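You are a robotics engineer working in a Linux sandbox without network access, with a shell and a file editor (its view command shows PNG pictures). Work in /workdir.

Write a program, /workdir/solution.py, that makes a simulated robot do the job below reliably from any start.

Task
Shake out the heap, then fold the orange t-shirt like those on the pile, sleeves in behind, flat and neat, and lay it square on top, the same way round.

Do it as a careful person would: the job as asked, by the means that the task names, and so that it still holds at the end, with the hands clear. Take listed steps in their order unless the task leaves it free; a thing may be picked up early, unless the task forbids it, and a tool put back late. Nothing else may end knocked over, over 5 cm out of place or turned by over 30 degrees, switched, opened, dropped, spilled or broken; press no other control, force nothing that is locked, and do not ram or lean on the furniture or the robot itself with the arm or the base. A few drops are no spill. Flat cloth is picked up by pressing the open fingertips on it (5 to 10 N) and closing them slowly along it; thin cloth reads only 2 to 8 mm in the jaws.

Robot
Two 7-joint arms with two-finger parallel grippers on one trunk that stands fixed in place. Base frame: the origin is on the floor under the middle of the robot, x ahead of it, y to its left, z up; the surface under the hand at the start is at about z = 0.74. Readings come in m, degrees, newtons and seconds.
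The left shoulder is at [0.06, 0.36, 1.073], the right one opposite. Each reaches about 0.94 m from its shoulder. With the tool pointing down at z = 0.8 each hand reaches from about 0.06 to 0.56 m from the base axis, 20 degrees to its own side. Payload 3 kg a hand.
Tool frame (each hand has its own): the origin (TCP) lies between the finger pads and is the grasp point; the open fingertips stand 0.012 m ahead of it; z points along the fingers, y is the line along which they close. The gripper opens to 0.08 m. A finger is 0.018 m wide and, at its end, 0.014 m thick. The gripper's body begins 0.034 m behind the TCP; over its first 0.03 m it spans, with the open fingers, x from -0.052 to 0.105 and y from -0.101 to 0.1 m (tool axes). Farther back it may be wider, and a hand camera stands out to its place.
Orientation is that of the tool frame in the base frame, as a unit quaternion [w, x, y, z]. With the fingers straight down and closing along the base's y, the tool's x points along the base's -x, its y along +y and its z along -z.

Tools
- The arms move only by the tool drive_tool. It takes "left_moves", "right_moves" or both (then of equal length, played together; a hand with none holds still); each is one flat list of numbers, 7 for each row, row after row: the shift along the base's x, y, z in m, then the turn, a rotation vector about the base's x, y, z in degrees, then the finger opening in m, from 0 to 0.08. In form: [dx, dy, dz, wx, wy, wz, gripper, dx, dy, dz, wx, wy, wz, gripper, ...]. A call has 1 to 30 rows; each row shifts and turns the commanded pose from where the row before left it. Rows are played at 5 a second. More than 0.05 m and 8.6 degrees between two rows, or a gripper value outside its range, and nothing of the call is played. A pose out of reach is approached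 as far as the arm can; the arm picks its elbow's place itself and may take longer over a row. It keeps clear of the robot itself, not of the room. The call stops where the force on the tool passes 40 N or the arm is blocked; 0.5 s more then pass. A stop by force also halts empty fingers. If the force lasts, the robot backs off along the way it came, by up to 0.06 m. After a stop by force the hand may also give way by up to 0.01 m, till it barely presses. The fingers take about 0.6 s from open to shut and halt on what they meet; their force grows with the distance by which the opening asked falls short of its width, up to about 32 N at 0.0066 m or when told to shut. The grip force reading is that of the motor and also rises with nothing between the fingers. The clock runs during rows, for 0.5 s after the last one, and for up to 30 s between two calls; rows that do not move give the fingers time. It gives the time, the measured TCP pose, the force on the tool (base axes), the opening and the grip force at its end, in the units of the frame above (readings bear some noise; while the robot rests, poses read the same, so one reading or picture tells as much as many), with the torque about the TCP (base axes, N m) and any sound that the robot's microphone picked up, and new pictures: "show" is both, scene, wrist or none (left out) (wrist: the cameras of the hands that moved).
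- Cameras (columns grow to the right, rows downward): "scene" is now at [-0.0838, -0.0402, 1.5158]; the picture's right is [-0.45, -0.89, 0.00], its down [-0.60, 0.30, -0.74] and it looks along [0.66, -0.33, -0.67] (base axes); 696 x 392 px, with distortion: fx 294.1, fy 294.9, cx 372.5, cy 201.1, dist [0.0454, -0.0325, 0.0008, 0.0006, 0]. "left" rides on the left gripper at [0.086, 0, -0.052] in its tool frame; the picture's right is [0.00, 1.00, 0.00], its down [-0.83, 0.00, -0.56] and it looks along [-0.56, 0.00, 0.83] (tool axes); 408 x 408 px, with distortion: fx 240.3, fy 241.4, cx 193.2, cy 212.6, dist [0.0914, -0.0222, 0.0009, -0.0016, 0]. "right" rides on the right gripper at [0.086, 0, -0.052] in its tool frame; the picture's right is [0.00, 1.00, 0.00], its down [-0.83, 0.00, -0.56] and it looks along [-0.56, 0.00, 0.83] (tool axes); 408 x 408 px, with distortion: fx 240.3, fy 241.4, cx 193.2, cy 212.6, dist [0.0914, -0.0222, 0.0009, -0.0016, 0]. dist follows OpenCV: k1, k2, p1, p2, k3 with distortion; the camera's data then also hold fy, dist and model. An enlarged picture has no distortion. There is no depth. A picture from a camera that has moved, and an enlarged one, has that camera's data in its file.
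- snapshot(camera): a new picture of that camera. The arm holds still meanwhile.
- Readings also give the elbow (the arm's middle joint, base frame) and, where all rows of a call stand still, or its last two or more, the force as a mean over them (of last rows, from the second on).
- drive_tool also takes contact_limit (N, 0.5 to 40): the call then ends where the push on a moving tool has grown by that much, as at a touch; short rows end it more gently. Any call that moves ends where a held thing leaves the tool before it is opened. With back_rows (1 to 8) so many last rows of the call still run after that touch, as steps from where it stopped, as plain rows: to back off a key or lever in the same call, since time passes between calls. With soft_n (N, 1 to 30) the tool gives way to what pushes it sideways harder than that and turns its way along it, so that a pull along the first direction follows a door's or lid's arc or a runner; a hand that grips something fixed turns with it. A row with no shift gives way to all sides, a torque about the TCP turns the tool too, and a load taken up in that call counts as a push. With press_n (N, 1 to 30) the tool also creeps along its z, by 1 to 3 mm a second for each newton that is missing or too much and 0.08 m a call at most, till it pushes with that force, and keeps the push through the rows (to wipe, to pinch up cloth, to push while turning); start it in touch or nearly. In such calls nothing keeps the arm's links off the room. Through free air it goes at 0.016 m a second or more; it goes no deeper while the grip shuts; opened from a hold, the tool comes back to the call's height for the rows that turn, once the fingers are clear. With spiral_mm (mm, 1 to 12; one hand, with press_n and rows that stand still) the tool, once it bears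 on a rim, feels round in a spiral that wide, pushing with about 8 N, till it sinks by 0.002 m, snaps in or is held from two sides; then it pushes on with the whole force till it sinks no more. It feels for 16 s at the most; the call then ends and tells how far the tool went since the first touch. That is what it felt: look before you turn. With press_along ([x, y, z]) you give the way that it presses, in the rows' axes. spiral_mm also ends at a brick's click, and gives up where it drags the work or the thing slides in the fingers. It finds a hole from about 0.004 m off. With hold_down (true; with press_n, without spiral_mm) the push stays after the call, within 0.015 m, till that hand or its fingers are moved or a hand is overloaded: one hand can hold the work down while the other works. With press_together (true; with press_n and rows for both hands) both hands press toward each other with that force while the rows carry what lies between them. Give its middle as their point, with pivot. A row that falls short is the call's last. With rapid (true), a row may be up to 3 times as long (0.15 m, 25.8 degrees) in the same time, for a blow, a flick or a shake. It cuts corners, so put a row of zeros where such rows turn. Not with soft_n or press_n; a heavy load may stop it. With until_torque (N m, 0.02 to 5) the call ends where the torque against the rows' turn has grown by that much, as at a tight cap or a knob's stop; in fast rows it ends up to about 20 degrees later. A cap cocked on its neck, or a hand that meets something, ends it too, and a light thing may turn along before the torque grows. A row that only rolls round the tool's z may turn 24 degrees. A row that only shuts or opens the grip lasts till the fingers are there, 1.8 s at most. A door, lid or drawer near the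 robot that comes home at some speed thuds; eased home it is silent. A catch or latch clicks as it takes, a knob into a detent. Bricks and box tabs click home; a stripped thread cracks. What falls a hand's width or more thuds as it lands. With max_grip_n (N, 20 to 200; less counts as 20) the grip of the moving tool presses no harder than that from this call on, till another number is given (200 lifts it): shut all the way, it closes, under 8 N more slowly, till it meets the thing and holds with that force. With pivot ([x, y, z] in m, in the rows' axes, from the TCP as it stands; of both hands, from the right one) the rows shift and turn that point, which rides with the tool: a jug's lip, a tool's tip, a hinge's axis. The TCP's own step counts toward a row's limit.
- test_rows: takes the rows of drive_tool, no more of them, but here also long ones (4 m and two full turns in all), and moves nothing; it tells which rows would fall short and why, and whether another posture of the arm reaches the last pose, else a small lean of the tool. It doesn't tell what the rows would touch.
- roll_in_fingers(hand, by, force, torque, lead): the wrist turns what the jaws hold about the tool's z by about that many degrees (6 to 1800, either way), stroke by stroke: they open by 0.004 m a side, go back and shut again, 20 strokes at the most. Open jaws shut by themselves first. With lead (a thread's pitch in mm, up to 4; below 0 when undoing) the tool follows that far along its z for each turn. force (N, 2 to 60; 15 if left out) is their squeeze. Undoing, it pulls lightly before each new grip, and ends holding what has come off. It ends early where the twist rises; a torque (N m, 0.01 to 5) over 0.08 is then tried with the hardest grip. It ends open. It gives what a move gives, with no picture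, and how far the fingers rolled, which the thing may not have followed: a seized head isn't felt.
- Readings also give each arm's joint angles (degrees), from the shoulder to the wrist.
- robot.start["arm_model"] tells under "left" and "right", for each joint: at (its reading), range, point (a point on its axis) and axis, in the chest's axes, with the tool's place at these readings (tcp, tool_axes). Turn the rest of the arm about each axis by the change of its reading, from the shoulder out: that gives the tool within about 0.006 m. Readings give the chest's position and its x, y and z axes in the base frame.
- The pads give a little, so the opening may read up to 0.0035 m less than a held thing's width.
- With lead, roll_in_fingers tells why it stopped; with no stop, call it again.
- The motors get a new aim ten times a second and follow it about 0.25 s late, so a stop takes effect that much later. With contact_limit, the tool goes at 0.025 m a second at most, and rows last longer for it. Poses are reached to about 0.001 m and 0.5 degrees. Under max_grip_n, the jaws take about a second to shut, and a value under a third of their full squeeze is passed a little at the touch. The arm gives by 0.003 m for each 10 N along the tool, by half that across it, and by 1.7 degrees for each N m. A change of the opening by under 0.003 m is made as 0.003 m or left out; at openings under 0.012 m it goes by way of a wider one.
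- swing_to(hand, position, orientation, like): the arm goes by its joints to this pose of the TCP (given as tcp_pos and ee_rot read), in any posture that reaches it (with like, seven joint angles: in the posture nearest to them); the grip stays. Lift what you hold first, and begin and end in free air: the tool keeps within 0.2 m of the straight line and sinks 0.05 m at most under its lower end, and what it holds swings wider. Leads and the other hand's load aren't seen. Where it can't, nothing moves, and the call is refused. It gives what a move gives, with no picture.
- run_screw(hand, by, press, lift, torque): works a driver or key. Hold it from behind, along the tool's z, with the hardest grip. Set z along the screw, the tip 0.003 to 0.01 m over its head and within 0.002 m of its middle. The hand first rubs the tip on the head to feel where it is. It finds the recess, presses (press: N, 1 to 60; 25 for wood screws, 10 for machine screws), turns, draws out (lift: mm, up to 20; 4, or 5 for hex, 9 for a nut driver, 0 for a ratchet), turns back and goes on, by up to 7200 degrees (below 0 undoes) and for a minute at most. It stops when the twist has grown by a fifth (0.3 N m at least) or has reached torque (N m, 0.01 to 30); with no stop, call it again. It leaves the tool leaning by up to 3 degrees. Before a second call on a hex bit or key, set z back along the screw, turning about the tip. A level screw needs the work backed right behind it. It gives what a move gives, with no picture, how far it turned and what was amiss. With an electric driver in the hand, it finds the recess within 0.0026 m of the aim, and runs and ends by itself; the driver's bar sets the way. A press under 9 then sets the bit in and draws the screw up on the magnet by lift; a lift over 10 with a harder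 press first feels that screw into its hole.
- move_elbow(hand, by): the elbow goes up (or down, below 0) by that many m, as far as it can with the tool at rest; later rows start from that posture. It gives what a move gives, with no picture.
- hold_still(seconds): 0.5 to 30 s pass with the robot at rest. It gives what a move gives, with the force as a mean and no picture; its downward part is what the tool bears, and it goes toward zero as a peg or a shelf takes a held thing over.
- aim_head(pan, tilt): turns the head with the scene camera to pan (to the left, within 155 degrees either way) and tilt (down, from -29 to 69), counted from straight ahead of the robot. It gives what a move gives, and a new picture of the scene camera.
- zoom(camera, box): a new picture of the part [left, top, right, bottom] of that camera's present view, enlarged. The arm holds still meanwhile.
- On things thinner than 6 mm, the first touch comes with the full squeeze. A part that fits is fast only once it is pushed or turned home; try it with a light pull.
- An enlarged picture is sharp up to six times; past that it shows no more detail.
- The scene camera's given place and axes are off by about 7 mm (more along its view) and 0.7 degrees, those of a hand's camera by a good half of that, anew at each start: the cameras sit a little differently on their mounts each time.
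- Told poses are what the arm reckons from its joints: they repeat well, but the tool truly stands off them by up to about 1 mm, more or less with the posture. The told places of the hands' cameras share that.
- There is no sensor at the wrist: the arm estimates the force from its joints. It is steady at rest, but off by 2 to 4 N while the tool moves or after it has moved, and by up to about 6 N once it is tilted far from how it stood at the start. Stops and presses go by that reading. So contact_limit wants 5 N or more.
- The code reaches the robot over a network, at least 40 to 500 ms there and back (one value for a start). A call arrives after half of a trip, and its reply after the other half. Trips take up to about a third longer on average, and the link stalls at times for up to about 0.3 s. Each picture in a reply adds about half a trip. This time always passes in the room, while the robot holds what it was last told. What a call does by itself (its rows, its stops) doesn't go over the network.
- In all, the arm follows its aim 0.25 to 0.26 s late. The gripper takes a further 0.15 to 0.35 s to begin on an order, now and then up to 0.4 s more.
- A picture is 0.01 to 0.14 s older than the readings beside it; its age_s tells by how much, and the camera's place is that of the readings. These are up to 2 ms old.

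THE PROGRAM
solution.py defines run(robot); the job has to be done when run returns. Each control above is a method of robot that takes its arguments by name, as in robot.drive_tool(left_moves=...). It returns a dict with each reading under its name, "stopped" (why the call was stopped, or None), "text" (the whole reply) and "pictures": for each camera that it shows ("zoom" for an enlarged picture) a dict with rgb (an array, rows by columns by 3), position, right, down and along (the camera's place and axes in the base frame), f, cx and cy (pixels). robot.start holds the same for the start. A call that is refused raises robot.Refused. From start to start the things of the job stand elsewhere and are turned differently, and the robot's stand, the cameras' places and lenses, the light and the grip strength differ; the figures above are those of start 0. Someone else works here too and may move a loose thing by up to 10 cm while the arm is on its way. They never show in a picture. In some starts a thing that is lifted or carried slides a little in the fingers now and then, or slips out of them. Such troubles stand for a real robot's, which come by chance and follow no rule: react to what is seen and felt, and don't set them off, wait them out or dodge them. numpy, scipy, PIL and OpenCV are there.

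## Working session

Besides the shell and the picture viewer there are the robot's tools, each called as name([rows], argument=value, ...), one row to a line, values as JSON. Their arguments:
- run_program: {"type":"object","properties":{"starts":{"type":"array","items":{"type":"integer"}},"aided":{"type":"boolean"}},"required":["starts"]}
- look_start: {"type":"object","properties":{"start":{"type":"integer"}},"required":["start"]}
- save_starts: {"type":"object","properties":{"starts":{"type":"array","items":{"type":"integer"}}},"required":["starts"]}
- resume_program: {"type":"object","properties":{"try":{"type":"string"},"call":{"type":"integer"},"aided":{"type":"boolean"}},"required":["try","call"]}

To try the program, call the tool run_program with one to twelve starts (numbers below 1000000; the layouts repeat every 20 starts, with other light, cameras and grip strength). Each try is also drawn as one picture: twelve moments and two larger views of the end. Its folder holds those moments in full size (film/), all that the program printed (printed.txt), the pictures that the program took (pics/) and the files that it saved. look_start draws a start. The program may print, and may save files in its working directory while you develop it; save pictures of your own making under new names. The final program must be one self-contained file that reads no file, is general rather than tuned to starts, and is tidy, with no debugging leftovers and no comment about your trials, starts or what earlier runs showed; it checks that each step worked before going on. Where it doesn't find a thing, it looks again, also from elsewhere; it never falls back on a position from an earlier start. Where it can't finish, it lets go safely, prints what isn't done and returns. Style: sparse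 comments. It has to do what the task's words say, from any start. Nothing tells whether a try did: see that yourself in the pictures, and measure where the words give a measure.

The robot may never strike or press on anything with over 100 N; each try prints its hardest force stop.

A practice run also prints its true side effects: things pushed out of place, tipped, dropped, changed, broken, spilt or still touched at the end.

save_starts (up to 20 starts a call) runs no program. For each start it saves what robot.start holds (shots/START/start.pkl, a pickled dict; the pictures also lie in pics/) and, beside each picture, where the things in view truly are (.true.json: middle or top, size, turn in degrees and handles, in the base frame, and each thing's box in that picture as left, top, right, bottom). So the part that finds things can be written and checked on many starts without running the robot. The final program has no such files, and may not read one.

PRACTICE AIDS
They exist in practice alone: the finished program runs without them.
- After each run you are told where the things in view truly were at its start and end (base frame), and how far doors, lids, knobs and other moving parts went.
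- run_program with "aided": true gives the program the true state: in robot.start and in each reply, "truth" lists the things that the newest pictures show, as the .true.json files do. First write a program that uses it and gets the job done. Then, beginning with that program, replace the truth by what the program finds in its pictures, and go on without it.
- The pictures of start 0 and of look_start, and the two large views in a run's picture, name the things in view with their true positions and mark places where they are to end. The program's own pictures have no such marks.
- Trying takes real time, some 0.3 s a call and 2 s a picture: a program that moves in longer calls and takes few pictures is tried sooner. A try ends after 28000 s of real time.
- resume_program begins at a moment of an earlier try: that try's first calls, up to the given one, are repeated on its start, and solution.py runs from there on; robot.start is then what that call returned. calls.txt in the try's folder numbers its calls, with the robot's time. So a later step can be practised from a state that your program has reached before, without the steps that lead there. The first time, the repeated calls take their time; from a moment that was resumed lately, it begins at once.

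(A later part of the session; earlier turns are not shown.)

```bash
cd /workdir; cat dev/job11.py
```

```text
# -------------------------------------------------------------------- job

LEVEL = np.zeros(2)
ONE_LAYER, TWO_LAYERS, THREE_LAYERS, FOUR_LAYERS = 0.0008, 0.0019, 0.0036, 0.0048
NARROW = 0.025
TRAIL = toward(-48)
SHOULDER = vec(0.195, 0.076)
HALF = 0.378
ATTEMPTS, PLACINGS, PATIENCE = 8, 3, 1200


class Job:
    def __init__(self, robot):
        self.b = Body(robot)
        self.z = 0.74
        self.pile = None
        self.on_pile = False
        self.trailed = False
        self.face_up = False
        self.span = 0.0

    # looking

    def look_table(self, pan=0):
        self.b.aim(pan, 45)
        return self.b.zoom([vec(x, y, self.z) for x in (0.3, 1.0) for y in (-0.48, 0.6)])

    def survey(self):
        b = self.b
        views = [(h, b.robot.start['pictures'][h]) for h in HANDS]
        for stops in ({'left': (0.52, 0.2, -75), 'right': (0.72, -0.3, 100)}, {'left': (0.6, 0.62, -90), 'right': (0.55, -0.2, 60)}):
            b.move({h: [dict(p=vec(x, y, self.z + 0.3), spin=s)] for h, (x, y, s) in stops.items()})
            views += [(h, b.snap(h)) for h in HANDS]
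        b.move({h: [dict(p=self.berth(h), spin=0.0)] for h in HANDS})
        head = self.look_table()
        b.errors, self.z = calibrate(head, views, self.z)
        head = remounted(head, b.errors['scene'])
        dump('survey', dict(head=head, z=self.z, truth=b.state.get('truth')))  # dev
        self.sheet = table_sheet(self.z)
        self.xy = self.sheet.grid[..., :2]
        im, seen = self.sheet.paint(head)
        self.edges = vec(*table_edges(self.sheet, im))
        self.top = (self.xy > self.edges + 0.02).all(-1) & (self.xy[..., 0] < 1.0)
        self.wood = np.median(redness(im)[seen & self.top & (im[..., 0] < 245)])
        return self.locate_pile(head) or any(self.locate_pile(self.look_table(pan)) for pan in (20, 40, -20))

    def orange(self, im, seen):
        return ((redness(im) > self.wood + 0.18) | burnt_rim(im)) & seen

    def locate_pile(self, pic):
        sheet = table_sheet(self.z + PILE_TOP)
        for mask in blobs(fill(self.orange(*sheet.paint(pic))), 15000):
            frame = find_pile(sheet, mask)
            if frame is not None and frame.origin[1] > 0.15:
                log('pile', frame.origin.round(4), round(frame.angle, 2))  # dev
                self.pile = frame
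                flat = self.sheet.pixel(onto_level(pic['position'], sheet.point(outline(mask)), self.z))
                self.pile_mask = grow(cv2.fillPoly(np.zeros(mask.shape, np.uint8), [np.int32(flat.round())], 1), 4)
                self.pile_y = min(frame.point(-FOLDED[0] / 2, v)[1] for v in (-0.18, 0.18))
                self.spot = vec(self.edges[0] + 0.12, self.pile_y - 0.18)
                return True
        return False

    def shirt(self, name):
        """The shirt beside the pile, and its print."""
        for pan in (0, -25, 25):
            pic = self.look_table(pan)
            im, seen = self.sheet.paint(pic)
            found = blobs(fill(self.orange(im, seen) & ~self.pile_mask), 1000)
            save(name, im)  # dev
            note(self.b, name)  # dev
            dump(name, dict(pic=pic, wood=self.wood, z=self.z, pile=self.pile_mask))  # dev
            if found:
                return found[0], ink(im, found[0])
        raise Retry('the shirt is not in sight')

    def edge_at(self, mask, y, end):
        """x of the near (end = min) or far (max) edge of the shirt on the line y."""
        lines = [self.xy[mask & (abs(self.xy[..., 1] - y - d) < 0.002)][:, 0] for d in (-0.02, -0.01, 0, 0.01, 0.02)]
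        if not all(len(line) for line in lines):
            raise Retry('the shirt does not lie where it was laid')
        return float(np.median([end(line) for line in lines]))

    def corner(self, h, mask, score):
        """A place and turn for pinching the part of the mask that scores highest within the hand's reach."""
        xy = self.xy[mask & self.top]
        reach = np.linalg.norm(xy - self.b.shoulder[h][:2], axis=1)
        xy = xy[(reach > 0.36) & (reach < 0.83)]
        if len(xy) < 200:
            raise Retry('the shirt is out of reach')
        tip = xy[np.argmax(score(xy))]
        d = np.linalg.norm(xy - tip, axis=1)
        p, spin = xy[d < 0.03].mean(0), heading(xy[d < 0.06].mean(0) - tip)
        return p, self.b.bearing(h, p) if self.b.lean(h, at(p, self.z)) > 3 else self.b.spin_near(h, p, spin, 180)

    # handling

    def berth(self, h):
        return vec(0.45, SIDE[h] * 0.58, self.z + 0.3)

    def close_on_cloth(self, hands, widths, force):
        widths = [widths[0], *widths]
        for _ in range(3):
            if widths:
                widths = widths[self.b.play({h: [[0] * 6 + [w] for w in widths] for h in hands}, press_n=force):]
        note(self.b, 'pinched')  # dev

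    def pinch(self, targets, width=0.05, above=0.008, force=7, least=ONE_LAYER, tilts=None):
        """Presses the open fingertips on the cloth and closes them; returns the hands that caught too little."""
        b = self.b
        there = b.move({h: [dict(p=at(p, self.z + above + np.clip(b.pos(h)[2] - self.z, 0.06, 0.13)), spin=spin, tilt=(tilts or {}).get(h, LEVEL), grip=width),
                            dict(p=at(p, self.z + TIP + above))] for h, (p, spin) in targets.items()})
        if not there and max(norm(b.pos(h)[:2] - p) for h, (p, _) in targets.items()) > 0.012:
            raise Retry('a hand did not get to the cloth')
        self.close_on_cloth(targets, np.linspace(width, 0, 6), force)
        for _ in range(3):
            thin = [h for h in targets if b.holds(h) and not b.holds(h, least)]
            if thin:
                b.play({h: [[0] * 6 + [NARROW]] * 3 for h in thin})
                self.close_on_cloth(thin, np.linspace(NARROW, 0, 4), force + 2)
        missed = [h for h in targets if not b.holds(h, least)]
        b.move({h: [dict(grip=width), {}, dict(p=b.pos(h) + 0.04 * UP)] if h in missed else [dict(p=b.pos(h) + 0.012 * UP)] for h in targets})
        return missed

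    def take(self, targets, **how):
        if self.pinch(targets, **how):
            raise Retry('the pinch caught nothing')

    def let_go(self, hands, opening=0.05):
        b = self.b
        b.move({h: [dict(grip=opening), {}, dict(p=b.pos(h) + 0.07 * UP)] for h in hands}, step=0.025)

    def clear(self, hands):
        for h in hands:
            self.b.move({h: [dict(grip=OPEN), {}, self.lifted([h], 0.14)[h]]})
            self.b.swing(h, self.berth(h), 0.0)

    def check_hold(self, hands, least=ONE_LAYER):
        if not all(self.b.holds(h, least) for h in hands):
            raise Retry('the shirt slipped in the fingers')

    def carry(self, *stops, step=0.047):
        there = self.b.move({h: [s[h] for s in stops] for h in stops[0]}, step=step)
        self.check_hold(stops[0])
        if not there:
            raise Retry('an arm was stopped on its way')

    def lifted(self, hands, height):
        return {h: dict(p=at(self.b.pos(h), max(self.b.pos(h)[2], self.z + height))) for h in hands}

    def shake(self, hands, size=0.09):
        rows = [[0, 0, dz, 0, 0, 0, 0] for dz in [-size, size] * 2] + [[0] * 7] * 2
        self.b.play({h: rows for h in hands}, rapid=True)
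        self.check_hold(hands)

    def settle(self):
        self.b.take(self.b.robot.hold_still(seconds=1.0))

    def pair(self, x, y, height):
        """The hands side by side, the shirt spanned between them."""
        return {h: dict(p=vec(x, y + SIDE[h] * self.span / 2, self.z + height), spin=-SIDE[h] * 90.0, tilt=LEVEL) for h in HANDS}

    def abreast(self, middle, angle, height, tilts=(0, 0), lead=0.0):
        """The left hand beyond the right one in the direction angle, each tilted toward the left."""
        side = toward(angle + 90)
        return {h: dict(p=at(middle + SIDE[h] * self.span / 2 * toward(angle) + (h == 'left') * lead * side, self.z + height), spin=angle, tilt=tilt * side)
                for h, tilt in zip(HANDS, tilts)}

    # shaking out

    def take_heap(self):
        b = self.b
        mask, dark = self.shirt('heap')
        frame, middle = find_print(self.sheet, dark), self.xy[mask].mean(0)
        b.swing('right', at(np.clip(middle, (0.5, -0.4), (0.7, 0.0)) - (0.05, 0), self.z + 0.36), 0.0, vec(-12, 0))
        im, seen = self.sheet.paint(b.snap('right'))
        red = redness(im)
        bare = seen & self.top & ~grow(mask | self.pile_mask, 15)
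        close = fill(seen & (red > np.median(red[bare]) + 0.18)) & self.top & ~self.pile_mask if bare.any() else mask & seen
        if (close & mask).sum() < 0.6 * max(close.sum(), 1000):
            raise Retry('the shirt has moved')
        foot = blobs(mask & (close | ~seen), 1)[0]
        middle = self.xy[foot].mean(0)
        if self.trailed:
            target = self.corner('right', foot, lambda xy: -xy @ TRAIL)
        elif frame is not None and foot.sum() * self.sheet.res ** 2 > 0.08:
            target = self.corner('right', foot, lambda xy: frame.local(xy) @ (1, -0.5))
        else:
            target = self.corner('right', foot, lambda xy: np.linalg.norm(xy - middle, axis=1))
        save('wrist', im, [self.sheet.pixel(at(target[0], self.z))])  # dev
        self.take({'right': target})
        self.trailed = False

    def dangle(self, h):
        """Shakes the shirt from one hand; returns how far it hangs down."""
        b = self.b
        midway = at((b.pos(h)[:2] + self.spot) / 2, max(b.pos(h)[2], self.z + 0.45))
        self.carry({h: dict(p=midway, spin=-SIDE[h] * 45.0, tilt=LEVEL)}, {h: dict(p=at(self.spot, self.z + 0.86))})
        self.shake([h])
        b.aim(0, 28)
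        self.settle()
        sheet = Sheet(at(self.spot + (0, 0.08), self.z + 0.86), -UP, vec(0, -1, 0), (0.86, 0.2), 0.002)
        im, seen = sheet.paint(b.snap('scene'))
        save('dangle', im)  # dev
        found = blobs(self.orange(im, seen), 1000)
        length = max(np.nonzero(part)[0].max() for part in found) * sheet.res if found else 0.8
        log('hangs', round(length, 3))  # dev
        return length

    def take_tail(self):
        """Trails the shirt from the right hand and takes its lowest end with the left; returns the span between them."""
        if self.dangle('right') < 0.6:
            raise Retry('the shirt is not held by an end')
        hand, height = self.spot + 0.33 * TRAIL, 0.57
        for _ in range(2):
            self.carry({'right': dict(p=at(hand, self.z + height))}, step=0.035)
            tail = self.shirt('tail')[0] & ((self.xy - hand) @ TRAIL < -0.15) & (self.xy[..., 0] < hand[0])
            if (tail & self.top).sum() > 300:
                p, spin = self.corner('left', tail, lambda xy: np.linalg.norm(xy - hand, axis=1))
                self.take({'left': (p, spin)})
                return np.hypot(height, norm(p - hand))
            hand, height = hand + 0.06 * TRAIL, height - 0.1
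        raise Retry('no end of the shirt lies on the table')

    def spread(self, span, x=0.6, y=-0.06, height=0.64):
        """Shakes the shirt between both hands and parts them until its upper edge is nearly straight."""
        b = self.b
        self.span = span
        self.carry(self.lifted(HANDS, 0.25), self.pair(x, y, height))
        b.aim(0, 28)
        sheet = Sheet(vec(x, y + 0.5, self.z + height + 0.06), -UP, vec(0, -1, 0), (0.7, 1.0), 0.002)
        for k in range(4):
            if k == 1:
                self.shake(HANDS)
            cloth = self.orange(*sheet.paint(b.zoom(sheet.point([[40, 0], [460, 0], [40, 350], [460, 350]]))))
            w = int(self.span * 0.3 / sheet.res)
            sag = np.argmax(cloth[:, 250 - w:250 + w], 0).max() * sheet.res - 0.06
            log('span', round(self.span, 3), 'sag', round(sag, 3))  # dev
            if k and (sag < 0.03 or k == 3 or self.span >= 0.8):
                break
            if sag >= 0.03:
                self.span = min(0.8, np.hypot(self.span, 2.25 * sag) + 0.004)
                self.carry(self.pair(x, y, height), step=0.015)

    def lay(self, y, margin):
        """Drags the hanging shirt onto the table, until the hands are that far from its near edge."""
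        x, far = self.edges[0] + margin, self.edges[0] + 0.43
        if self.b.pos('left')[2] < self.z + 0.3:
            self.carry(self.pair(0.55, y, 0.53))
        self.carry(self.pair(far, y, 0.53))
        self.carry(self.pair(far, y, 0.45), self.pair(x, y, 0.075), step=0.035)

    def lay_aside(self, y):
        self.lay(y, 0.07)
        self.let_go(HANDS)
        self.clear(HANDS)

    def open_collar(self, mask, dark, angle):
        """The shirt's frame if neckline and shoulders lie open and the shirt is turned about that way."""
        frame, _, misfit = find_collar(self.sheet, mask)
        if frame:  # dev
            log('collar', frame.origin.round(3), round(frame.angle), round(misfit, 4))  # dev
        if misfit > 0.0032 or abs(wrap(frame.angle - angle)) > 25:
            return None
        self.face_up = np.sum(np.linalg.norm(frame.local(self.xy[dark]) - (0, BADGE_V), axis=1) < 0.06) > 250
        return frame

    def shake_out(self):
        """Spreads the shirt by two opposite ends, and by others in turn until its collar lies open."""
        b = self.b
        self.take_heap()
        for _ in range(5):
            self.spread(self.take_tail())
            self.lay(self.pile_y + 0.23 - self.span / 2, 0.03)
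            frame = self.open_collar(*self.shirt('diagonal'), 135)
            if frame is not None:
                beyond = norm(frame.point(-SHOULDER[0], SHOULDER[1]) - b.shoulder['left'][:2]) - 0.785
                if beyond > 0.005:
                    self.carry({h: dict(p=b.pos(h) + min(beyond, 0.04) * vec(-1, 0.4, 0)) for h in HANDS}, step=0.02)
                self.let_go(HANDS, 0.06)
                return
            self.lay_aside(self.pile_y - 0.04 - self.span / 2)
            mask, dark = self.shirt('aside')
            if self.open_collar(mask, dark, 225) is not None:
                return
            p, spin = self.corner('right', mask, lambda xy: xy[:, 0])
            b.swing('right', at(p - (0.03, 0.03), self.z + 0.15), spin)
            self.take({'right': (p, spin)})
        raise Retry('the shirt did not come open')

    # folding

    def take_shoulders(self):
        b = self.b
        b.swing('right', vec(0.42, -0.55, self.z + 0.2), 0.0)
        frame, wider, misfit = find_collar(self.sheet, self.shirt('shoulder')[0])
        if misfit > 0.004:
            raise Retry('the shoulders do not lie flat')
        log('collar', frame.origin.round(3), round(frame.angle), round(wider, 4), round(misfit, 4))  # dev

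        def shoulder(h, inward=0.0):
            return frame.point(-SIDE[h] * (SHOULDER[0] + min(wider, 0.01)), SHOULDER[1] + inward), frame.angle % 360 - 180 - SIDE[h] * 90

        self.span = 2 * SHOULDER[0]
        for h in HANDS if wrap(frame.angle - 180) > 0 else ['left']:
            p, spin = shoulder(h)
            b.swing(h, at(p + (-0.03, SIDE[h] * 0.05), self.z + 0.12), spin)
        missed = HANDS
        for inward, force, least in ((0.0, 7, TWO_LAYERS), (0.004, 9, TWO_LAYERS), (0.008, 10, TWO_LAYERS), (0.008, 10, ONE_LAYER)):
            missed = self.pinch({h: shoulder(h, inward) for h in missed}, 0.036 + inward, force=force, least=least)
            if not missed:
                return
        raise Retry('the pinch did not catch the shoulders')

    def check_face(self):
        """Holds the shirt up by the shoulders; if it shows its back, it is laid down face up to be taken anew."""
        x, y, height = 0.6, -0.06, 0.68
        self.carry(self.lifted(HANDS, 0.2), self.pair(x, y, height))
        self.shake(HANDS)
        self.b.aim(0, 28)
        sheet = Sheet(vec(x, y + 0.15, self.z + height - 0.03), -UP, vec(0, -1, 0), (0.26, 0.3), 0.002)
        im, seen = sheet.paint(self.b.zoom(sheet.point([[0, 0], [150, 0], [0, 130], [150, 130]])))
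        save('front', im)  # dev
        log('front', ink(im, seen).sum())  # dev
        if ink(im, seen).sum() < 250:
            self.lay_aside(self.pile_y - 0.35)
            raise Retry('the shirt was held back to front')

    def lay_hem(self, y):
        """Drags the lower half onto the table, face down; returns the hem's x."""
        drop, goal = LENGTH - SHOULDER[1], self.edges[0] + 0.338
        shift, slant = -0.018, 0.0

        def line(x, height):
            poses = self.pair(x, y, height)
            for pose in poses.values():
                pose['p'][0] += slant * (pose['p'][1] - y + FOLD_U)
            return poses

        for leeway in (1.0, 1.0, 1.5):
            self.carry(self.lifted(HANDS, 0.2), self.pair(0.58, y, drop + 0.13))
            self.shake(HANDS)
            self.carry(line(0.785 - 0.34 * max(slant, 0), drop + 0.07))
            x = goal + shift
            self.carry(line(x - 0.085, drop - 0.035), line(x - 0.18, drop - 0.08), self.pair(goal - 0.34, y, 0.29), step=0.03)
            mask, _ = self.shirt('hem')
            hem = self.edge_at(mask, y - FOLD_U, max)
            skew = self.edge_at(mask, y + 0.1, max) - hem
            log('hem', round(hem, 3), 'skew', round(skew, 3))  # dev
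            if abs(hem - goal - 0.003) < 0.019 * leeway and abs(skew) < 0.028 * leeway:
                return hem
            shift += np.clip(goal - hem, -0.04, 0.04)
            slant = np.clip(slant - 3.3 * skew, -0.2, 0.2)
        raise Retry('the hem did not come to lie straight')

    def halve(self):
        """Lays the upper half, face up, on the lower one; returns the middle line's y and the hem's x."""
        b = self.b
        y = float(np.clip(self.pile_y - 0.235, -0.035, 0.01))
        hem, high = self.lay_hem(y), 0.125
        end = hem - LENGTH + HALF + np.sqrt((HALF - SHOULDER[1] - 0.018) ** 2 - (high - 0.027) ** 2) - 0.008
        self.carry(self.pair(end - 0.1, y, 0.2), self.pair(end, y, high), step=0.03)
        for _ in range(3):
            short = HALF - (LENGTH - 0.002 - hem + self.edge_at(self.shirt('halving')[0], y - FOLD_U, min))
            log('short', round(short, 3))  # dev
            if short < 0.005:
                break
            end += min(0.04, 1.8 * short)
            self.carry(self.pair(end, y, high), step=0.02)
        self.carry(self.pair(end, y, 0.03), self.pair(end + 0.02, y, 0.028), step=0.02)
        b.move({h: [dict(grip=0.035), {}, dict(p=b.pos(h) + vec(0.02, 0, 0.07))] for h in HANDS}, step=0.025)
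        b.swing('left', vec(0.5, 0.55, self.z + 0.25), 0.0)
        b.swing('right', vec(0.4, -0.5, self.z + 0.14), 0.0)
        return y, hem

    def take_crest(self, y, hem):
        """Takes all layers at both ends of the line where the right side is to fold."""
        mask, dark = self.shirt('halved')
        frame, fold = find_print(self.sheet, dark), self.edge_at(mask, y - FOLD_U, min)
        if frame is None:
            raise Retry('the print does not show after halving')
        badge, turn = frame.point(0, BADGE_V), wrap(frame.angle - 180)
        half, skew = badge[0] + BADGE_V - fold, self.edge_at(mask, y + 0.08, min) - fold
        log('halved: fold', round(fold, 3), 'half', round(half, 3), 'by hem', round(0.683 - hem + fold, 3), 'skew', round(skew, 3), 'badge', round(badge[1] - y, 3), 'turn', round(turn, 1))  # dev
        if abs(half - HALF) > 0.025 or abs(skew) > 0.025 or abs(badge[1] - y) > 0.03 or abs(turn) > 10:
            raise Retry('the halves do not lie square')
        slope = np.radians(turn - 2.5) / 2

        def crest(x):
            return vec(x, (y + badge[1] - 0.008) / 2 - FOLD_U + 0.002 + slope * (x - badge[0])), 0.0

        places = {'left': min(fold + HALF - 0.06, hem - 0.022), 'right': fold + 0.022}
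        missed = HANDS
        for inward, width in ((0.0, 0.075), (0.01, 0.045), (0.02, 0.045)):
            missed = self.pinch({h: crest(places[h] - SIDE[h] * inward) for h in missed}, width, 0.014, 9, FOUR_LAYERS, {'right': vec(10, 0)})
            if not missed:
                return
        raise Retry('the pinch did not catch all layers')

    def hang(self):
        """Hangs the halved shirt taut by the crest, so that the right side falls behind, and finds the pile again."""
        b = self.b
        left, right = b.pos('left')[:2], b.pos('right')[:2]
        middle, self.span = (left + right) / 2, norm(left - right)
        self.carry(self.abreast(middle + (0, 0.03), 0.0, 0.15), self.abreast(middle + (0.04, 0.08), 0.0, 0.42, (-15, 15)), self.abreast(vec(0.6, -0.08), 40.0, 0.58))
        self.span += 0.016
        self.carry(self.abreast(vec(0.6, -0.08), 40.0, 0.58))
        self.shake(HANDS, 0.07)
        self.check_hold(['left'], THREE_LAYERS)
        self.locate_pile(self.look_table())
        b.aim(0, 30)  # dev
        sheet = Sheet(at(vec(0.6, -0.08) + 0.3 * toward(40), self.z + 0.63), -UP, at(-toward(40), 0), (0.6, 0.6), 0.0015)  # dev
        save('face', sheet.paint(b.zoom(sheet.point([[0, 0], [400, 0], [0, 400], [400, 400]])))[0])  # dev
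        note(b, 'face')  # dev

    def drape(self):
        """Lays the left side on the pile, the front over it, and the right side under the front."""
        b, pile = self.b, self.pile

        def over(u, v, height, *more):
            return self.abreast(pile.point(u, v - 0.159 + self.span / 2), pile.angle, PILE_TOP + height, *more)

        turn = next(u for u in np.arange(0.17, -0.3, -0.005) if norm(over(u, 0.025, 0.27)['right']['p'] - b.shoulder['right']) < 0.925)
        lead = min(0.04, 0.17 - turn)
        self.carry(over(-0.23, 0.02, 0.57, (-25, 25)), over(-0.125, 0.04, 0.525, (-25, 35)))
        self.settle()
        self.on_pile = True
        self.carry(over(-0.035, 0.04, 0.455, (-25, 40)), over(min(0.075, turn), 0.025, 0.345, (-25, 55)),
                   over(turn, 0.025, 0.28, (-25, 65), lead), over(turn, 0.025, 0.235, (-25, 65), lead), step=0.025)
        self.carry(over(0.0, 0.012, 0.16, (-15, 45)), over(-0.12, 0.0, 0.035, (15, 30)), step=0.025)
        note(b, 'placed')  # dev
        away = at(-pile.basis[0], 0)
        b.move({h: [dict(grip=0.035), {}, dict(p=b.pos(h) + 0.05 * away + 0.005 * UP), dict(p=b.pos(h) + 0.07 * away + 0.08 * UP)] for h in HANDS}, step=0.025)
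        b.swing('right', self.berth('right'), 0.0)

    def overhead(self, u, v):
        """A picture down on the pile from the left hand."""
        b, pile = self.b, self.pile
        b.swing('left', at(pile.point(u - 0.06, v), self.z + 0.41), pile.angle - 90, 22 * pile.basis[0])
        return b.snap('left')

    def pat(self, spots):
        b = self.b
        above = [at(self.pile.point(*s), self.z + 0.14) for s in spots]
        b.swing('left', above[0], 0.0)
        for p in above:
            b.move({'left': [dict(p=p, grip=0.03), dict(p=p - 0.053 * UP)]})
            b.play({'left': [[0] * 6 + [0.03]] * 9}, press_n=15)
            b.move({'left': [dict(p=p)]}, step=0.025)

    def flatten(self):
        """Presses down what stands up and returns what is amiss with the fold."""
        for left in (2, 1, 0):
            pics = [self.overhead(u, v) for u, v in ((-0.11, 0), (0, -0.12), (0.12, 0), (0, 0.1))]
            stack = Stack(self.pile, self.z + PILE_TOP, pics)
            report(self, pics, stack)  # dev
            bumps = stack.bumps()
            if stack.misplaced() or not bumps or not left:
                break
            self.pat(bumps)
        self.b.swing('left', vec(0.35, 0.8, self.z + 0.3), 0.0)
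        return stack.misplaced() or stack.uneven()

    # recovery

    def set_down(self):
        """Trails whatever is held over the free part of the table and clears the hands."""
        b = self.b
        held = [h for h in HANDS if b.holds(h)][:1]
        self.clear([h for h in ('right', 'left') if h not in held])
        for h in held:
            if not b.move({h: [self.lifted([h], 0.3)[h]]}):
                b.swing(h, at(self.spot + (0.08, 0), self.z + 0.45), -SIDE[h] * 45.0)
            height = max(self.dangle(h), 0.3) + 0.05
            self.on_pile = False
            corner = self.spot + 0.31 * TRAIL
            b.move({h: [dict(p=at(self.spot, self.z + min(height, 0.86)))]})
            self.settle()
            b.move({h: [dict(p=at(corner, self.z + height - 0.28)), dict(p=at(corner + (height - 0.34) * vec(-0.3, -0.1), self.z + 0.06))]}, step=0.035)
            self.clear([h])
            self.trailed = True

    def start_over(self):
        self.set_down()
        for u, v in ((0.08, 0.12), (0.04, 0.05), (0.0, -0.05)):
            if self.on_pile:
                p = self.pile.point(u, v)
                self.b.swing('left', at(p, self.z + 0.2), self.pile.angle - 90)
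                self.pinch({'left': (p, self.pile.angle - 90)}, 0.06, PILE_TOP + 0.025)
                self.set_down()
        self.on_pile = False
        self.locate_pile(self.look_table())

    def fold(self):
        self.shake_out()
        self.take_shoulders()
        if not self.face_up:
            self.check_face()
        self.take_crest(*self.halve())
        self.hang()
        self.drape()
        fault = self.flatten()
        if fault:
            raise Retry(fault)
```

```bash
cd /workdir; cat dev/lib.py dev/shirt.py dev/stack.py dev/main.py
```

```text
import re

import numpy as np
import cv2
from scipy.ndimage import map_coordinates
from scipy.optimize import least_squares
from scipy.spatial.transform import Rotation as Rot

HANDS = ('left', 'right')
SIDE = {'left': 1, 'right': -1}
OPEN = 0.08
TIP = 0.012
UP = np.array([0.0, 0.0, 1.0])
DOWNWARD = Rot.from_euler('y', 180, degrees=True)


class Retry(Exception):
    """A step did not work out."""


def vec(*a):
    return np.array(a, float)


def at(xy, z):
    return vec(xy[0], xy[1], z)


def norm(v):
    return float(np.linalg.norm(v))


def unit(v):
    return np.asarray(v, float) / max(norm(v), 1e-9)


def heading(v):
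    return float(np.degrees(np.arctan2(v[1], v[0])))


def toward(angle):
    return vec(np.cos(np.radians(angle)), np.sin(np.radians(angle)))


def wrap(a):
    return (a + 180) % 360 - 180


# ---------------------------------------------------------------- pictures

def project(pic, points):
    d = np.asarray(points, float) - pic['position']
    z = np.maximum(d @ pic['along'], 1e-3)
    x, y = d @ pic['right'] / z, d @ pic['down'] / z
    k = pic.get('dist')
    if k is not None:
        r2 = np.minimum(x * x + y * y, 2.5)
        g = 1 + k[0] * r2 + k[1] * r2 * r2
        x, y = (x * g + 2 * k[2] * x * y + k[3] * (r2 + 2 * x * x),
                y * g + k[2] * (r2 + 2 * y * y) + 2 * k[3] * x * y)
    return np.stack([pic['cx'] + pic['f'] * x, pic['cy'] + pic.get('fy', pic['f']) * y], -1)


def axes(pic):
    return np.stack([pic['right'], pic['down'], pic['along']], 1)


def remounted(pic, error):
    """The picture with its camera shifted and turned on its mount."""
    old = axes(pic)
    new = old @ Rot.from_rotvec(error[3:]).as_matrix()
    return dict(pic, position=pic['position'] + old @ error[:3], right=new[:, 0], down=new[:, 1], along=new[:, 2])


def onto_level(eye, points, z):
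    """Slides points along their lines of sight to the height z."""
    d = np.asarray(points, float) - eye
    return eye + d * ((z - eye[2]) / d[..., 2:])


class Sheet:
    """A plane sampled as an image."""

    def __init__(self, origin, rows, cols, size, res):
        self.origin, self.rows, self.cols, self.res = origin, rows, cols, res
        self.shape = (int(size[0] / res), int(size[1] / res))
        r, c = np.indices(self.shape)
        self.grid = self.point(np.stack([c, r], -1))

    def point(self, px):
        px = np.asarray(px, float)
        return self.origin + self.res * (px[..., :1] * self.cols + px[..., 1:] * self.rows)

    def pixel(self, p):
        d = np.asarray(p, float) - self.origin
        return np.stack([d @ self.cols, d @ self.rows], -1) / self.res

    def paint(self, pic):
        uv = project(pic, self.grid).astype(np.float32)
        h, w = pic['rgb'].shape[:2]
        seen = (uv[..., 0] >= 0) & (uv[..., 0] <= w - 1) & (uv[..., 1] >= 0) & (uv[..., 1] <= h - 1)
        return cv2.remap(pic['rgb'], uv[..., 0], uv[..., 1], cv2.INTER_LINEAR), seen


def table_sheet(z):
    return Sheet(vec(1.1, 0.7, z), vec(-1, 0, 0), vec(0, -1, 0), (0.9, 1.3), 0.002)


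def redness(rgb):
    im = cv2.GaussianBlur(rgb.astype(np.float32), (0, 0), 0.8)
    return np.log((im[..., 0] + 4) / (im[..., 1] + 4))


def yellowness(rgb):
    im = cv2.GaussianBlur(rgb.astype(np.float32), (0, 0), 1.2)
    return np.log((im[..., 0] + 4) / (im[..., 2] + 4))


def disc(r):
    return cv2.getStructuringElement(cv2.MORPH_ELLIPSE, (2 * r + 1, 2 * r + 1))


def grow(mask, r):
    return cv2.dilate(mask.astype(np.uint8), disc(r)) > 0


def shrink(mask, r):
    return cv2.erode(mask.astype(np.uint8), disc(r)) > 0


def burnt_rim(im):
    """The rim of cloth so brightly lit that only its blue tells it from the table."""
    blue = cv2.GaussianBlur(im[..., 2].astype(np.float32), (0, 0), 0.8)
    low, high = cv2.erode(blue, disc(6)), cv2.dilate(blue, disc(6))
    return (im[..., 0] > 235) & (yellowness(im) > 0.5) & (low < 0.7 * high) & (blue < 0.35 * low + 0.65 * high)


def blobs(mask, least):
    _, labels, stats, _ = cv2.connectedComponentsWithStats(mask.astype(np.uint8))
    return [labels == i for i in np.argsort(-stats[1:, 4]) + 1 if stats[i, 4] >= least]


def fill(mask):
    outlines, _ = cv2.findContours(mask.astype(np.uint8), cv2.RETR_EXTERNAL, cv2.CHAIN_APPROX_NONE)
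    return cv2.drawContours(np.zeros(mask.shape, np.uint8), outlines, -1, 1, -1) > 0


def outline(mask):
    outlines, _ = cv2.findContours(mask.astype(np.uint8), cv2.RETR_EXTERNAL, cv2.CHAIN_APPROX_NONE)
    return max(outlines, key=len)[:, 0].astype(float)


def wood_grain(sheet, pic):
    """The fine pattern of the bare table top, and where it is seen."""
    im, seen = sheet.paint(pic)
    red, yellow = redness(im), yellowness(im)
    tinted = seen & (yellow > 0.25)
    level = np.percentile(red[tinted], 35) if tinted.any() else 0.0
    bare = shrink(tinted & (red < level + 0.15), 4)
    grey = np.log(im.astype(np.float32).sum(-1) + 10)
    return cv2.GaussianBlur(grey, (0, 0), 1.2) - cv2.GaussianBlur(grey, (0, 0), 6), bare


def grain_matches(sheet, one, two, half=20, reach=20):
    """Pairs of points on the sheet that show the same spot of the table in two views."""
    (a, bare_a), (b, bare_b) = one, two
    pairs, m = [], half + reach
    for r in range(m, sheet.shape[0] - m, 16):
        for c in range(m, sheet.shape[1] - m, 16):
            window = np.s_[r - half:r + half + 1, c - half:c + half + 1]
            if not (bare_a[window].all() and bare_b[window].mean() > 0.9):
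                continue
            score = cv2.matchTemplate(b[r - m:r + m + 1, c - m:c + m + 1], a[window], cv2.TM_CCOEFF_NORMED)
            _, best, _, (x, y) = cv2.minMaxLoc(score)
            if best < 0.6 or not (0 < x < 2 * reach and 0 < y < 2 * reach):
                continue
            (l, _, rr), (u, _, d) = score[y, x - 1:x + 2], score[y - 1:y + 2, x]
            dx = 0.5 * (l - rr) / min(l + rr - 2 * best, -1e-6)
            dy = 0.5 * (u - d) / min(u + d - 2 * best, -1e-6)
            pairs.append([(c, r), (c + x + dx - reach, r + y + dy - reach)])
    return sheet.point(np.array(pairs).reshape(-1, 2, 2))


def calibrate(head, views, z):
    """Mount errors of the cameras and the table's height, from the grain that they all see."""
    names = ('scene',) + HANDS
    errors = {n: np.zeros(6) for n in names}
    sigma = np.concatenate([[0.006] * 3, [0.01] * 3] + [[0.003] * 3, [0.006] * 3] * 2 + [[0.001]])
    prior = z
    for _ in range(2):
        sheet = table_sheet(z)
        shown = remounted(head, errors['scene'])
        grain = wood_grain(sheet, shown)
        rays = []
        for name, pic in views:
            fixed = remounted(pic, errors[name])
            pairs = grain_matches(sheet, wood_grain(sheet, fixed), grain)
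            if len(pairs):
                rays.append((name, pic, (pairs[:, 0] - fixed['position']) @ axes(fixed),
                             (pairs[:, 1] - shown['position']) @ axes(shown)))

        def unpack(x):
            x = x * sigma
            return {n: x[6 * i:6 * i + 6] for i, n in enumerate(names)}, prior + x[-1]

        def hit(pic, error, dirs, level):
            pic = remounted(pic, error)
            return onto_level(pic['position'], pic['position'] + dirs @ axes(pic).T, level)[:, :2]

        def misfit(x):
            e, level = unpack(x)
            gaps = [(hit(pic, e[n], own, level) - hit(head, e['scene'], heads, level)).ravel() / 0.001
                    for n, pic, own, heads in rays]
            return np.concatenate([0.5 * x] + gaps)

        fit = least_squares(misfit, np.zeros(19), loss='soft_l1')
        errors, z = unpack(fit.x)
    log('calibration', [len(r[2]) for r in rays], np.median(abs(fit.fun[19:])).round(2), round(z, 4), {n: e.round(4).tolist() for n, e in errors.items()})  # dev
    return errors, z


# ------------------------------------------------------------------- arms

def steps(a, b):
    return {h: (b[h][0] - a[h][0], (b[h][1] * a[h][1].inv()).as_rotvec(degrees=True)) for h in a}


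def effort(moves, shift, turn):
    return max(max(norm(d) / shift, norm(w) / turn) for d, w in moves.values())


class Body:
    """Moves the hands through waypoints and takes corrected pictures."""

    def __init__(self, robot):
        self.robot = robot
        self.state = dict(robot.start)
        self.grip = {h: OPEN if self.state[h + '_opening'] > 0.03 else 0.0 for h in HANDS}
        chest = np.array(self.state.get('chest position', (0, 0, 1.073)), float)
        self.shoulder = {h: chest + vec(0.06, 0.36 * SIDE[h], 0) for h in HANDS}
        self.errors = {n: np.zeros(6) for n in ('scene',) + HANDS}
        self.view = None
        self.gaze = None

    def pos(self, h):
        return np.array(self.state[h + '_tcp_pos'], float)

    def rot(self, h):
        w, x, y, z = self.state[h + '_ee_rot']
        return Rot.from_quat([x, y, z, w])

    def bearing(self, h, p):
        return heading(p[:2] - self.shoulder[h][:2])

    def spin_near(self, h, p, spin, period=360):
        """The equivalent turn of the hand that lies best within the wrist's range."""
        middle = self.bearing(h, p) - SIDE[h] * (45 if period == 360 else 20)
        return middle + (spin - middle + period / 2) % period - period / 2

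    def spin(self, h):
        x, y, z, w = (self.rot(h) * DOWNWARD.inv()).as_quat()
        return self.spin_near(h, self.pos(h), np.degrees(2 * np.arctan2(z, w)))

    def lean(self, h, p):
        """How far the fingers must point away from the shoulder for the wrist to reach p."""
        d = p - self.shoulder[h]
        a = np.radians(np.arange(0, 80.0, 0.25))
        span = np.hypot(norm(d[:2]) - 0.207 * np.sin(a) - 0.0885 * np.cos(a), d[2] + 0.207 * np.cos(a) - 0.0885 * np.sin(a))
        easy = np.nonzero(span <= np.interp(d[2], [-0.22, 0.0, 0.3, 0.5], [0.705, 0.67, 0.665, 0.675]))[0]
        return float(np.degrees(a[easy[0] if len(easy) else np.argmin(span)]))

    def attitude(self, h, p, spin, tilt):
        """Fingers down, turned by spin; tilt is a level vector in degrees toward which they point."""
        out = toward(self.bearing(h, p))
        lean = self.lean(h, p)
        if lean > 0:
            tilt = tilt + out * max(0.0, lean - tilt @ out)
        return Rot.from_rotvec([tilt[1], -tilt[0], 0], degrees=True) * Rot.from_euler('z', spin, degrees=True) * DOWNWARD

    def course(self, paths, step):
        """Poses a row apart; paths: hand -> list of dicts with any of p, spin, tilt and grip."""
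        now = {h: dict(p=self.pos(h), spin=self.spin(h), tilt=None, grip=self.grip[h]) for h in paths}
        for h, state in now.items():
            z = self.rot(h).as_matrix()[:, 2]
            tilt = unit(z[:2]) * np.degrees(np.arccos(np.clip(-z[2], -1, 1)))
            rest = tilt - toward(self.bearing(h, state['p'])) * self.lean(h, state['p'])
            state['tilt'] = tilt if norm(rest) > 3 else np.zeros(2)
        course = []
        for i in range(max(len(p) for p in paths.values())):
            goal = {h: {**now[h], **(paths[h][i] if i < len(paths[h]) else {})} for h in paths}

            def poses(t):
                mixed = {h: [now[h][k] + (goal[h][k] - now[h][k]) * t for k in ('p', 'spin', 'tilt')] for h in paths}
                return {h: (m[0], self.attitude(h, *m), goal[h]['grip']) for h, m in mixed.items()}

            ts = np.linspace(0, 1, 13)
            fine = [poses(t) for t in ts]
            spent = np.cumsum([0] + [effort(steps(a, b), step, 8.0) + 1e-6 for a, b in zip(fine, fine[1:])])
            count = max(1, int(np.ceil(spent[-1] - 0.01)))
            course += [poses(t) for t in np.interp(np.linspace(0, spent[-1], count + 1)[1:], spent, ts)]
            now = goal
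        return course

    def take(self, reply):
        self.state.update(reply)
        return reply

    def play(self, rows, **options):
        """Returns how many of the rows were played."""
        reply = self.take(self.robot.drive_tool(**{h + '_moves': [float(v) for row in r for v in row] for h, r in rows.items()}, **options))
        for h, r in rows.items():
            self.grip[h] = r[-1][6]
        if reply['stopped']:  # dev
            log('  stopped:', reply['stopped'][:90])  # dev
        row = re.search(r'row (\d+)', reply['stopped'] or '')
        return int(row.group(1)) - 1 if row else len(r)

    def move(self, paths, step=0.047, **options):
        """True when the hands got there."""
        course, halts = self.course(paths, step), 0
        goal = course[-1]
        while course:
            last, rows, source = {h: (self.pos(h), self.rot(h)) for h in paths}, {h: [] for h in paths}, []
            for i, pose in enumerate(course):
                moves = steps(last, pose)
                parts = max(1, int(np.ceil(effort(moves, 0.0499, 8.55))))
                for h, (d, w) in moves.items():
                    rows[h] += [[*d / parts, *w / parts, pose[h][2]]] * parts
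                source += [i] * parts
                last = pose
            played = self.play({h: r[:30] for h, r in rows.items()}, **options)
            course = course[source[played]:] if played < len(source) else []
            if self.state['stopped']:
                halts += 1
                if halts > 3 or 'left the tool' not in self.state['stopped']:
                    break
        missed = [h for h in paths if norm(goal[h][0] - self.pos(h)) > 0.012]
        for h in missed:  # dev
            log('  short', h, goal[h][0].round(3), self.pos(h), self.state[h + '_joint angles'])  # dev
        return not missed

    def swing(self, h, p, spin, tilt=np.zeros(2)):
        """Takes a free hand to p with the elbow up."""
        x, y, z, w = self.attitude(h, p, spin, tilt).as_quat()
        bearing = self.bearing(h, p)
        like = [-SIDE[h] * bearing, 10, 0, 110, 0, 60, -SIDE[h] * (bearing - spin)]
        try:
            self.take(self.robot.swing_to(hand=h, position=[float(v) for v in p], orientation=[w, x, y, z], like=like))
        except self.robot.Refused as e:
            log('  refused', e)  # dev
            self.move({h: [dict(p=p, spin=spin, tilt=tilt)]})

    def holds(self, h, least=0.0008):
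        return self.grip[h] == 0 and self.state[h + '_opening'] > least

    def snap(self, camera):
        reply = self.robot.snapshot(camera=camera)
        self.state['truth'] = reply.get('truth') or self.state.get('truth', [])  # dev
        return remounted(reply['pictures'][camera], self.errors[camera])

    def aim(self, pan, tilt):
        if self.gaze != (pan, tilt):
            self.gaze = (pan, tilt)
            self.view = self.take(self.robot.aim_head(pan=pan, tilt=tilt))['pictures']['scene']

    def zoom(self, points):
        """An enlarged head picture that takes in the points."""
        uv = project(self.view, points)
        size = vec(*self.view['rgb'].shape[1::-1])
        low, high = np.clip(uv.min(0), 0, size - 20), np.clip(uv.max(0), 20, size)
        reply = self.robot.zoom(camera='scene', box=[int(v) for v in (*low, *high)])
        return remounted(reply['pictures']['zoom'], self.errors['scene'])


# ------------------------------------------------------------------ shirt

# The flat shirt: u across it from its middle, v down it from the collar's top, in m.
TOP_EDGE = np.array([(0.0, 0.017), (0.035, 0.014), (0.06, 0.008), (0.0785, 0.0), (0.092, 0.012), (0.14, 0.036), (0.212, 0.063)])
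BADGE_V = 0.205
LENGTH = 0.685
FOLD_U = 0.14
FOLDED = vec(0.28, 0.365)
PILE_RIM = vec(0.132, 0.147)
PILE_TAPER = 0.039
PILE_TOP = 0.039


class Frame:
    """The shirt's own axes on the table; angle is the heading from the collar to the hem."""

    def __init__(self, origin, angle):
        self.origin, self.angle = origin, angle
        self.basis = np.array([toward(angle + 90), toward(angle)])

    def point(self, u, v):
        return self.origin + vec(u, v) @ self.basis

    def local(self, xy):
        return (xy - self.origin) @ self.basis.T


def edge_distance(sheet, mask):
    """A function that tells how far points lie outside the mask."""
    m = mask.astype(np.uint8)
    field = cv2.distanceTransform(1 - m, cv2.DIST_L2, 5) - cv2.distanceTransform(m, cv2.DIST_L2, 5)
    field = cv2.GaussianBlur(field, (0, 0), 0.8) * sheet.res

    def distance(xy):
        px = sheet.pixel(np.concatenate([xy, np.full(xy.shape[:-1] + (1,), sheet.origin[2])], -1))
        return map_coordinates(field, [px[..., 1], px[..., 0]], order=1, mode='nearest')
    return distance


def find_collar(sheet, mask):
    """Fits the neckline and shoulders to the mask's outline: frame, half the neck's extra width, misfit."""
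    u = np.linspace(-0.2, 0.2, 101)
    v = np.interp(abs(u), *TOP_EDGE.T)
    weight = np.where(abs(u) < 0.11, 1.0, 0.4)
    distance = edge_distance(sheet, mask)
    rim = sheet.point(outline(mask))[:, :2]

    def gaps(x):
        frame = Frame(x[:2], x[2] * 500)
        return weight * distance(frame.origin + np.stack([u + x[3] * np.clip(u / 0.0785, -1, 1), v], 1) @ frame.basis)

    guesses = []
    for i in range(0, len(rim), 2):
        ahead = np.roll(rim, -i, 0)[:130]
        other = ahead[np.argmin(abs(np.linalg.norm(ahead - rim[i], axis=1) - 0.157))]
        guesses += [vec(*(rim[i] + other) / 2, (heading(other - rim[i]) + turn) / 500, 0) for turn in (-90, 90)]
    inside = [x for x in guesses if distance(Frame(x[:2], x[2] * 500).point(0, 0.1)[None])[0] < -0.05]
    fits = [least_squares(lambda x: np.append(gaps(x), 0.5 * x[3]), x, loss='soft_l1', f_scale=0.002, diff_step=None, x_scale=0.01)
            for x in sorted(inside, key=lambda x: np.mean(abs(gaps(x))))[:6]]
    if not fits:
        return None, 0.0, 1.0
    best = min(fits, key=lambda f: f.cost)
    return Frame(best.x[:2], best.x[2] * 500), best.x[3], float(np.mean(abs(best.fun)))


def ink(im, mask):
    red = cv2.GaussianBlur(im[..., 0].astype(np.float32), (0, 0), 0.6)
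    hue = redness(im)
    return (red < 0.68 * cv2.morphologyEx(red, cv2.MORPH_CLOSE, disc(12))) & (hue < np.median(hue[mask]) - 0.06) & shrink(mask, 2)


def find_print(sheet, dark):
    """The shirt's frame from the badge and the lettering below it, or None."""
    xy = sheet.grid[..., :2]
    solid = grow(shrink(fill(dark), 9), 9)
    for blob in blobs(solid, int(0.0016 / sheet.res ** 2)):
        badge = xy[blob]
        centre = badge.mean(0)
        spread = np.sqrt(np.linalg.eigvalsh(np.cov(badge.T)))
        letters = xy[dark & ~grow(blob, 3)]
        letters = letters[np.linalg.norm(letters - centre, axis=1) < 0.125]
        if spread[1] > 1.7 * spread[0] or len(letters) * sheet.res ** 2 < 0.0012:
            continue
        down = unit(np.median(letters, 0) - centre)
        for _ in range(3):
            depth = (letters - centre) @ down
            row = letters[abs(depth - np.median(depth)) < 0.028]
            across = np.linalg.eigh(np.cov(row.T))[1][:, 0]
            down = across * np.sign(across @ down)
        if unit(row.mean(0) - centre) @ down > 0.93 and len(row) > 0.6 * len(letters):
            return Frame(centre - BADGE_V * down, heading(down))
    return None


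def find_pile(sheet, mask):
    """The frame (u to the left, v to the collar) of the pile's top shirt, from the two edges that face away from the head."""
    rim = sheet.point(outline(mask))[:, :2]
    centre, (width, length), angle = cv2.minAreaRect(rim.astype(np.float32))
    if abs(min(width, length) - FOLDED[0]) > 0.06 or abs(max(width, length) - FOLDED[1]) > 0.06:
        return None
    frame = Frame(vec(*centre), (angle + 45) % 90 - 45)
    for _ in range(3):
        u, v = frame.local(rim).T
        left, far = (u > 0.08) & (abs(v) < 0.12), (v > 0.08) & (abs(u) < 0.11)
        slope, side = np.polyfit(v[left], u[left], 1)
        frame = Frame(frame.point(side - PILE_RIM[0], np.mean(v[far]) - PILE_RIM[1]), frame.angle + np.degrees(slope - PILE_TAPER))
    return frame


def table_edges(sheet, im):
    """x of the table top's near edge and y of its right edge."""
    shade = cv2.GaussianBlur(np.log(im[..., :2].sum(-1) + 10.0), (0, 0), 1) + yellowness(im)
    x, y = sheet.grid[:, 0, 0], sheet.grid[0, :, 1]
    near = np.gradient(np.median(shade[:, abs(y) < 0.2], 1)) * (abs(x - 0.36) < 0.08)
    right = np.gradient(np.median(shade[abs(x - 0.7) < 0.25], 0)) * (abs(y + 0.38) < 0.09)
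    return x[np.argmin(near)] + 0.015, y[np.argmin(right)]


class Stack:
    """The shirt on the pile, measured in the pile's frame from pictures taken above it."""

    def __init__(self, pile, top, pics):
        def level(height):
            return Sheet(at(pile.point(0.22, 0.26), top + height), at(-pile.basis[1], 0), at(-pile.basis[0], 0), (0.52, 0.44), 0.002)

        self.u, self.v = pile.local(level(0).grid[..., :2]).transpose(2, 0, 1)
        self.inner = (abs(self.u) < 0.12) & (self.v > -0.162) & (self.v < 0.1)
        heights = np.arange(-0.01, 0.08, 0.002)
        scores = np.array([self.agreement(level(h), pics) for h in heights])
        self.height = cv2.medianBlur(heights[scores.argmax(0)].astype(np.float32), 5)
        self.sure = shrink(scores.max(0) > 0.3, 2)
        self.shapes = [self.cloth(*level(0.014).paint(pic)) for pic in pics]
        sheet = level(np.median(self.height[np.hypot(self.u, self.v + 0.05) < 0.06]))
        prints = [find_print(sheet, ink(sheet.paint(pic)[0], shape)) for pic, shape in zip(pics, self.shapes)]
        self.prints = [(*pile.local(p.point(0, BADGE_V)), wrap(p.angle - 180 - pile.angle)) for p in prints if p]

    @staticmethod
    def agreement(sheet, pics):
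        """How alike the fine pattern is in all pictures, where they are cast on the sheet."""
        total = power = 0
        for pic in pics:
            im, seen = sheet.paint(pic)
            grey = np.log(im.astype(np.float32).sum(-1) + 10)
            fine = (cv2.GaussianBlur(grey, (0, 0), 0.7) - cv2.GaussianBlur(grey, (0, 0), 4)) * shrink(seen, 6)
            fine /= np.sqrt(cv2.GaussianBlur(fine ** 2, (0, 0), 2) + 1e-5)
            total, power = total + fine, power + fine ** 2
        return cv2.GaussianBlur(total ** 2 - power, (0, 0), 4.5) / (cv2.GaussianBlur(power, (0, 0), 4.5) + 1e-6) / (len(pics) - 1)

    def cloth(self, im, seen):
        red = redness(im)
        table = seen & (abs(self.u) > 0.19) & (self.v > -0.1)
        found = blobs(fill(seen & ((red > np.median(red[table]) + 0.2) | burnt_rim(im))), 1000)
        return found[0] if found else self.inner

    def edges(self):
        """How far the cloth reaches to the right, near, left and far side, each seen from above that side."""
        return [np.percentile(w[shape], 99.8) for w, shape in zip((-self.u, -self.v, self.u, self.v), self.shapes)]

    def misplaced(self):
        if not self.prints:
            return 'the print does not show on top'
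        u, v, turn = np.median(self.prints, 0)
        if abs(u - 0.003) > 0.02 or abs(v + 0.018) > 0.024 or abs(turn) > 6:
            return 'the shirt does not lie square on the pile'
        if (self.edges() > vec(0.165, 0.206, 0.163, 0.203)).any():
            return 'the shirt sticks out over the pile'
        return None

    def bumps(self):
        height, spots = self.height * (self.inner & self.sure), []
        while height.max() > 0.035 and len(spots) < 5:
            peak = np.unravel_index(np.argmax(cv2.GaussianBlur(height, (0, 0), 2) + (height > 0.035)), height.shape)
            spots.append((self.u[peak], self.v[peak]))
            height[np.hypot(self.u - spots[-1][0], self.v - spots[-1][1]) < 0.045] = 0
        return spots

    def uneven(self):
        heights = self.height[self.inner & self.sure]
        if len(heights) > 1000 and (np.percentile(heights, 98) > 0.039 or np.mean(heights < 0.007) > 0.08):
            return 'the shirt does not lie flat'
        return None


def run(robot):
    job = Job(robot)
    if not job.survey():
        print('Not done: the pile of folded shirts was not found, so the shirt is left as it lay.')
        return
    placings = 0
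    for attempt in range(ATTEMPTS):
        try:
            if attempt:
                job.start_over()
            job.fold()
            return
        except (Retry, robot.Refused) as error:
            fault = error
            note(job.b, f'RETRY {fault}')  # dev
        placings += job.on_pile
        if placings == PLACINGS or job.b.state['time'] > PATIENCE:
            break
    try:
        job.set_down()
    except (Retry, robot.Refused):
        job.clear(HANDS)
    print(f'Not done: the shirt is not folded neatly on the pile ({fault}).')
```

```bash
cd /workdir; for d in runs/01[6-9]_* runs/02[0-9]_*; do grep -h "^.*collar \[" $d/printed.txt | awk -v d=$d '{print d, $0}'; done | cut -c1-120 | tail -150
```

```text
(no output)
```

```bash
cd /workdir; ls runs/029_start343; head -40 runs/029_start343/printed.txt | cut -c1-200; cat dev/mk.sh; cat dev/relog.py | head -30
```

```text
calls.txt
d00_survey.pkl
d01_heap.pkl
d04_tail.pkl
d05_diagonal.pkl
d06_shoulder.pkl
d07_hem.pkl
d08_halving.pkl
d09_halved.pkl
d11_final.pkl
d12_final.pkl
d13_final.pkl
film
film.png
log.txt
pics
printed.txt
solution.py
v01_heap.png
v02_wrist.png
v03_dangle.png
v04_tail.png
v05_diagonal.png
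v06_shoulder.png
v07_hem.png
v08_halving.png
v09_halved.png
v10_face.png
v14_final.png
#!/bin/bash
cd /workdir; cat dev/lib.py dev/shirt.py dev/stack.py dev/devtools.py "$@" > solution.py; python3 -m py_compile solution.py
# relog.py run : feeds a run's recorded pictures through the logging build (kinematics faked), first attempt only
import sys,os; sys.path.insert(0,'/workdir/dev'); os.environ.setdefault('MOD','dev_a')
run=os.path.abspath(sys.argv[1]); out='/tmp/rl/'+run.split('/')[-1]; os.makedirs(out,exist_ok=True)
import fakerun
os.chdir(out)
for f in os.listdir('.'): os.remove(f)
from replay import *
fs=sorted(glob.glob(run+'/pics/*.png'),key=lambda f:int(os.path.basename(f).split('_')[0]))
class R(fakerun.R):
    def __init__(s):
        super().__init__(); s.start=dict(s.start); s.start['pictures']={os.path.basename(f)[4:-4]:load(f) for f in fs[:3]}; s.q=fs[3:]; del s.s['truth']
    def pop(s,kind):
        f=s.q.pop(0); assert kind in f,(kind,f); return dict(s.s,pictures={kind:load(f)})
    def aim_head(s,**k): return s.pop('scene')
    def snapshot(s,camera): return s.pop(camera)
    def zoom(s,**k): return s.pop('zoom')
S.dump=lambda *a:None
j=S.Job(R()); j.survey()
try: j.fold()
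except S.Retry as e: S.log('RETRY',e)
```

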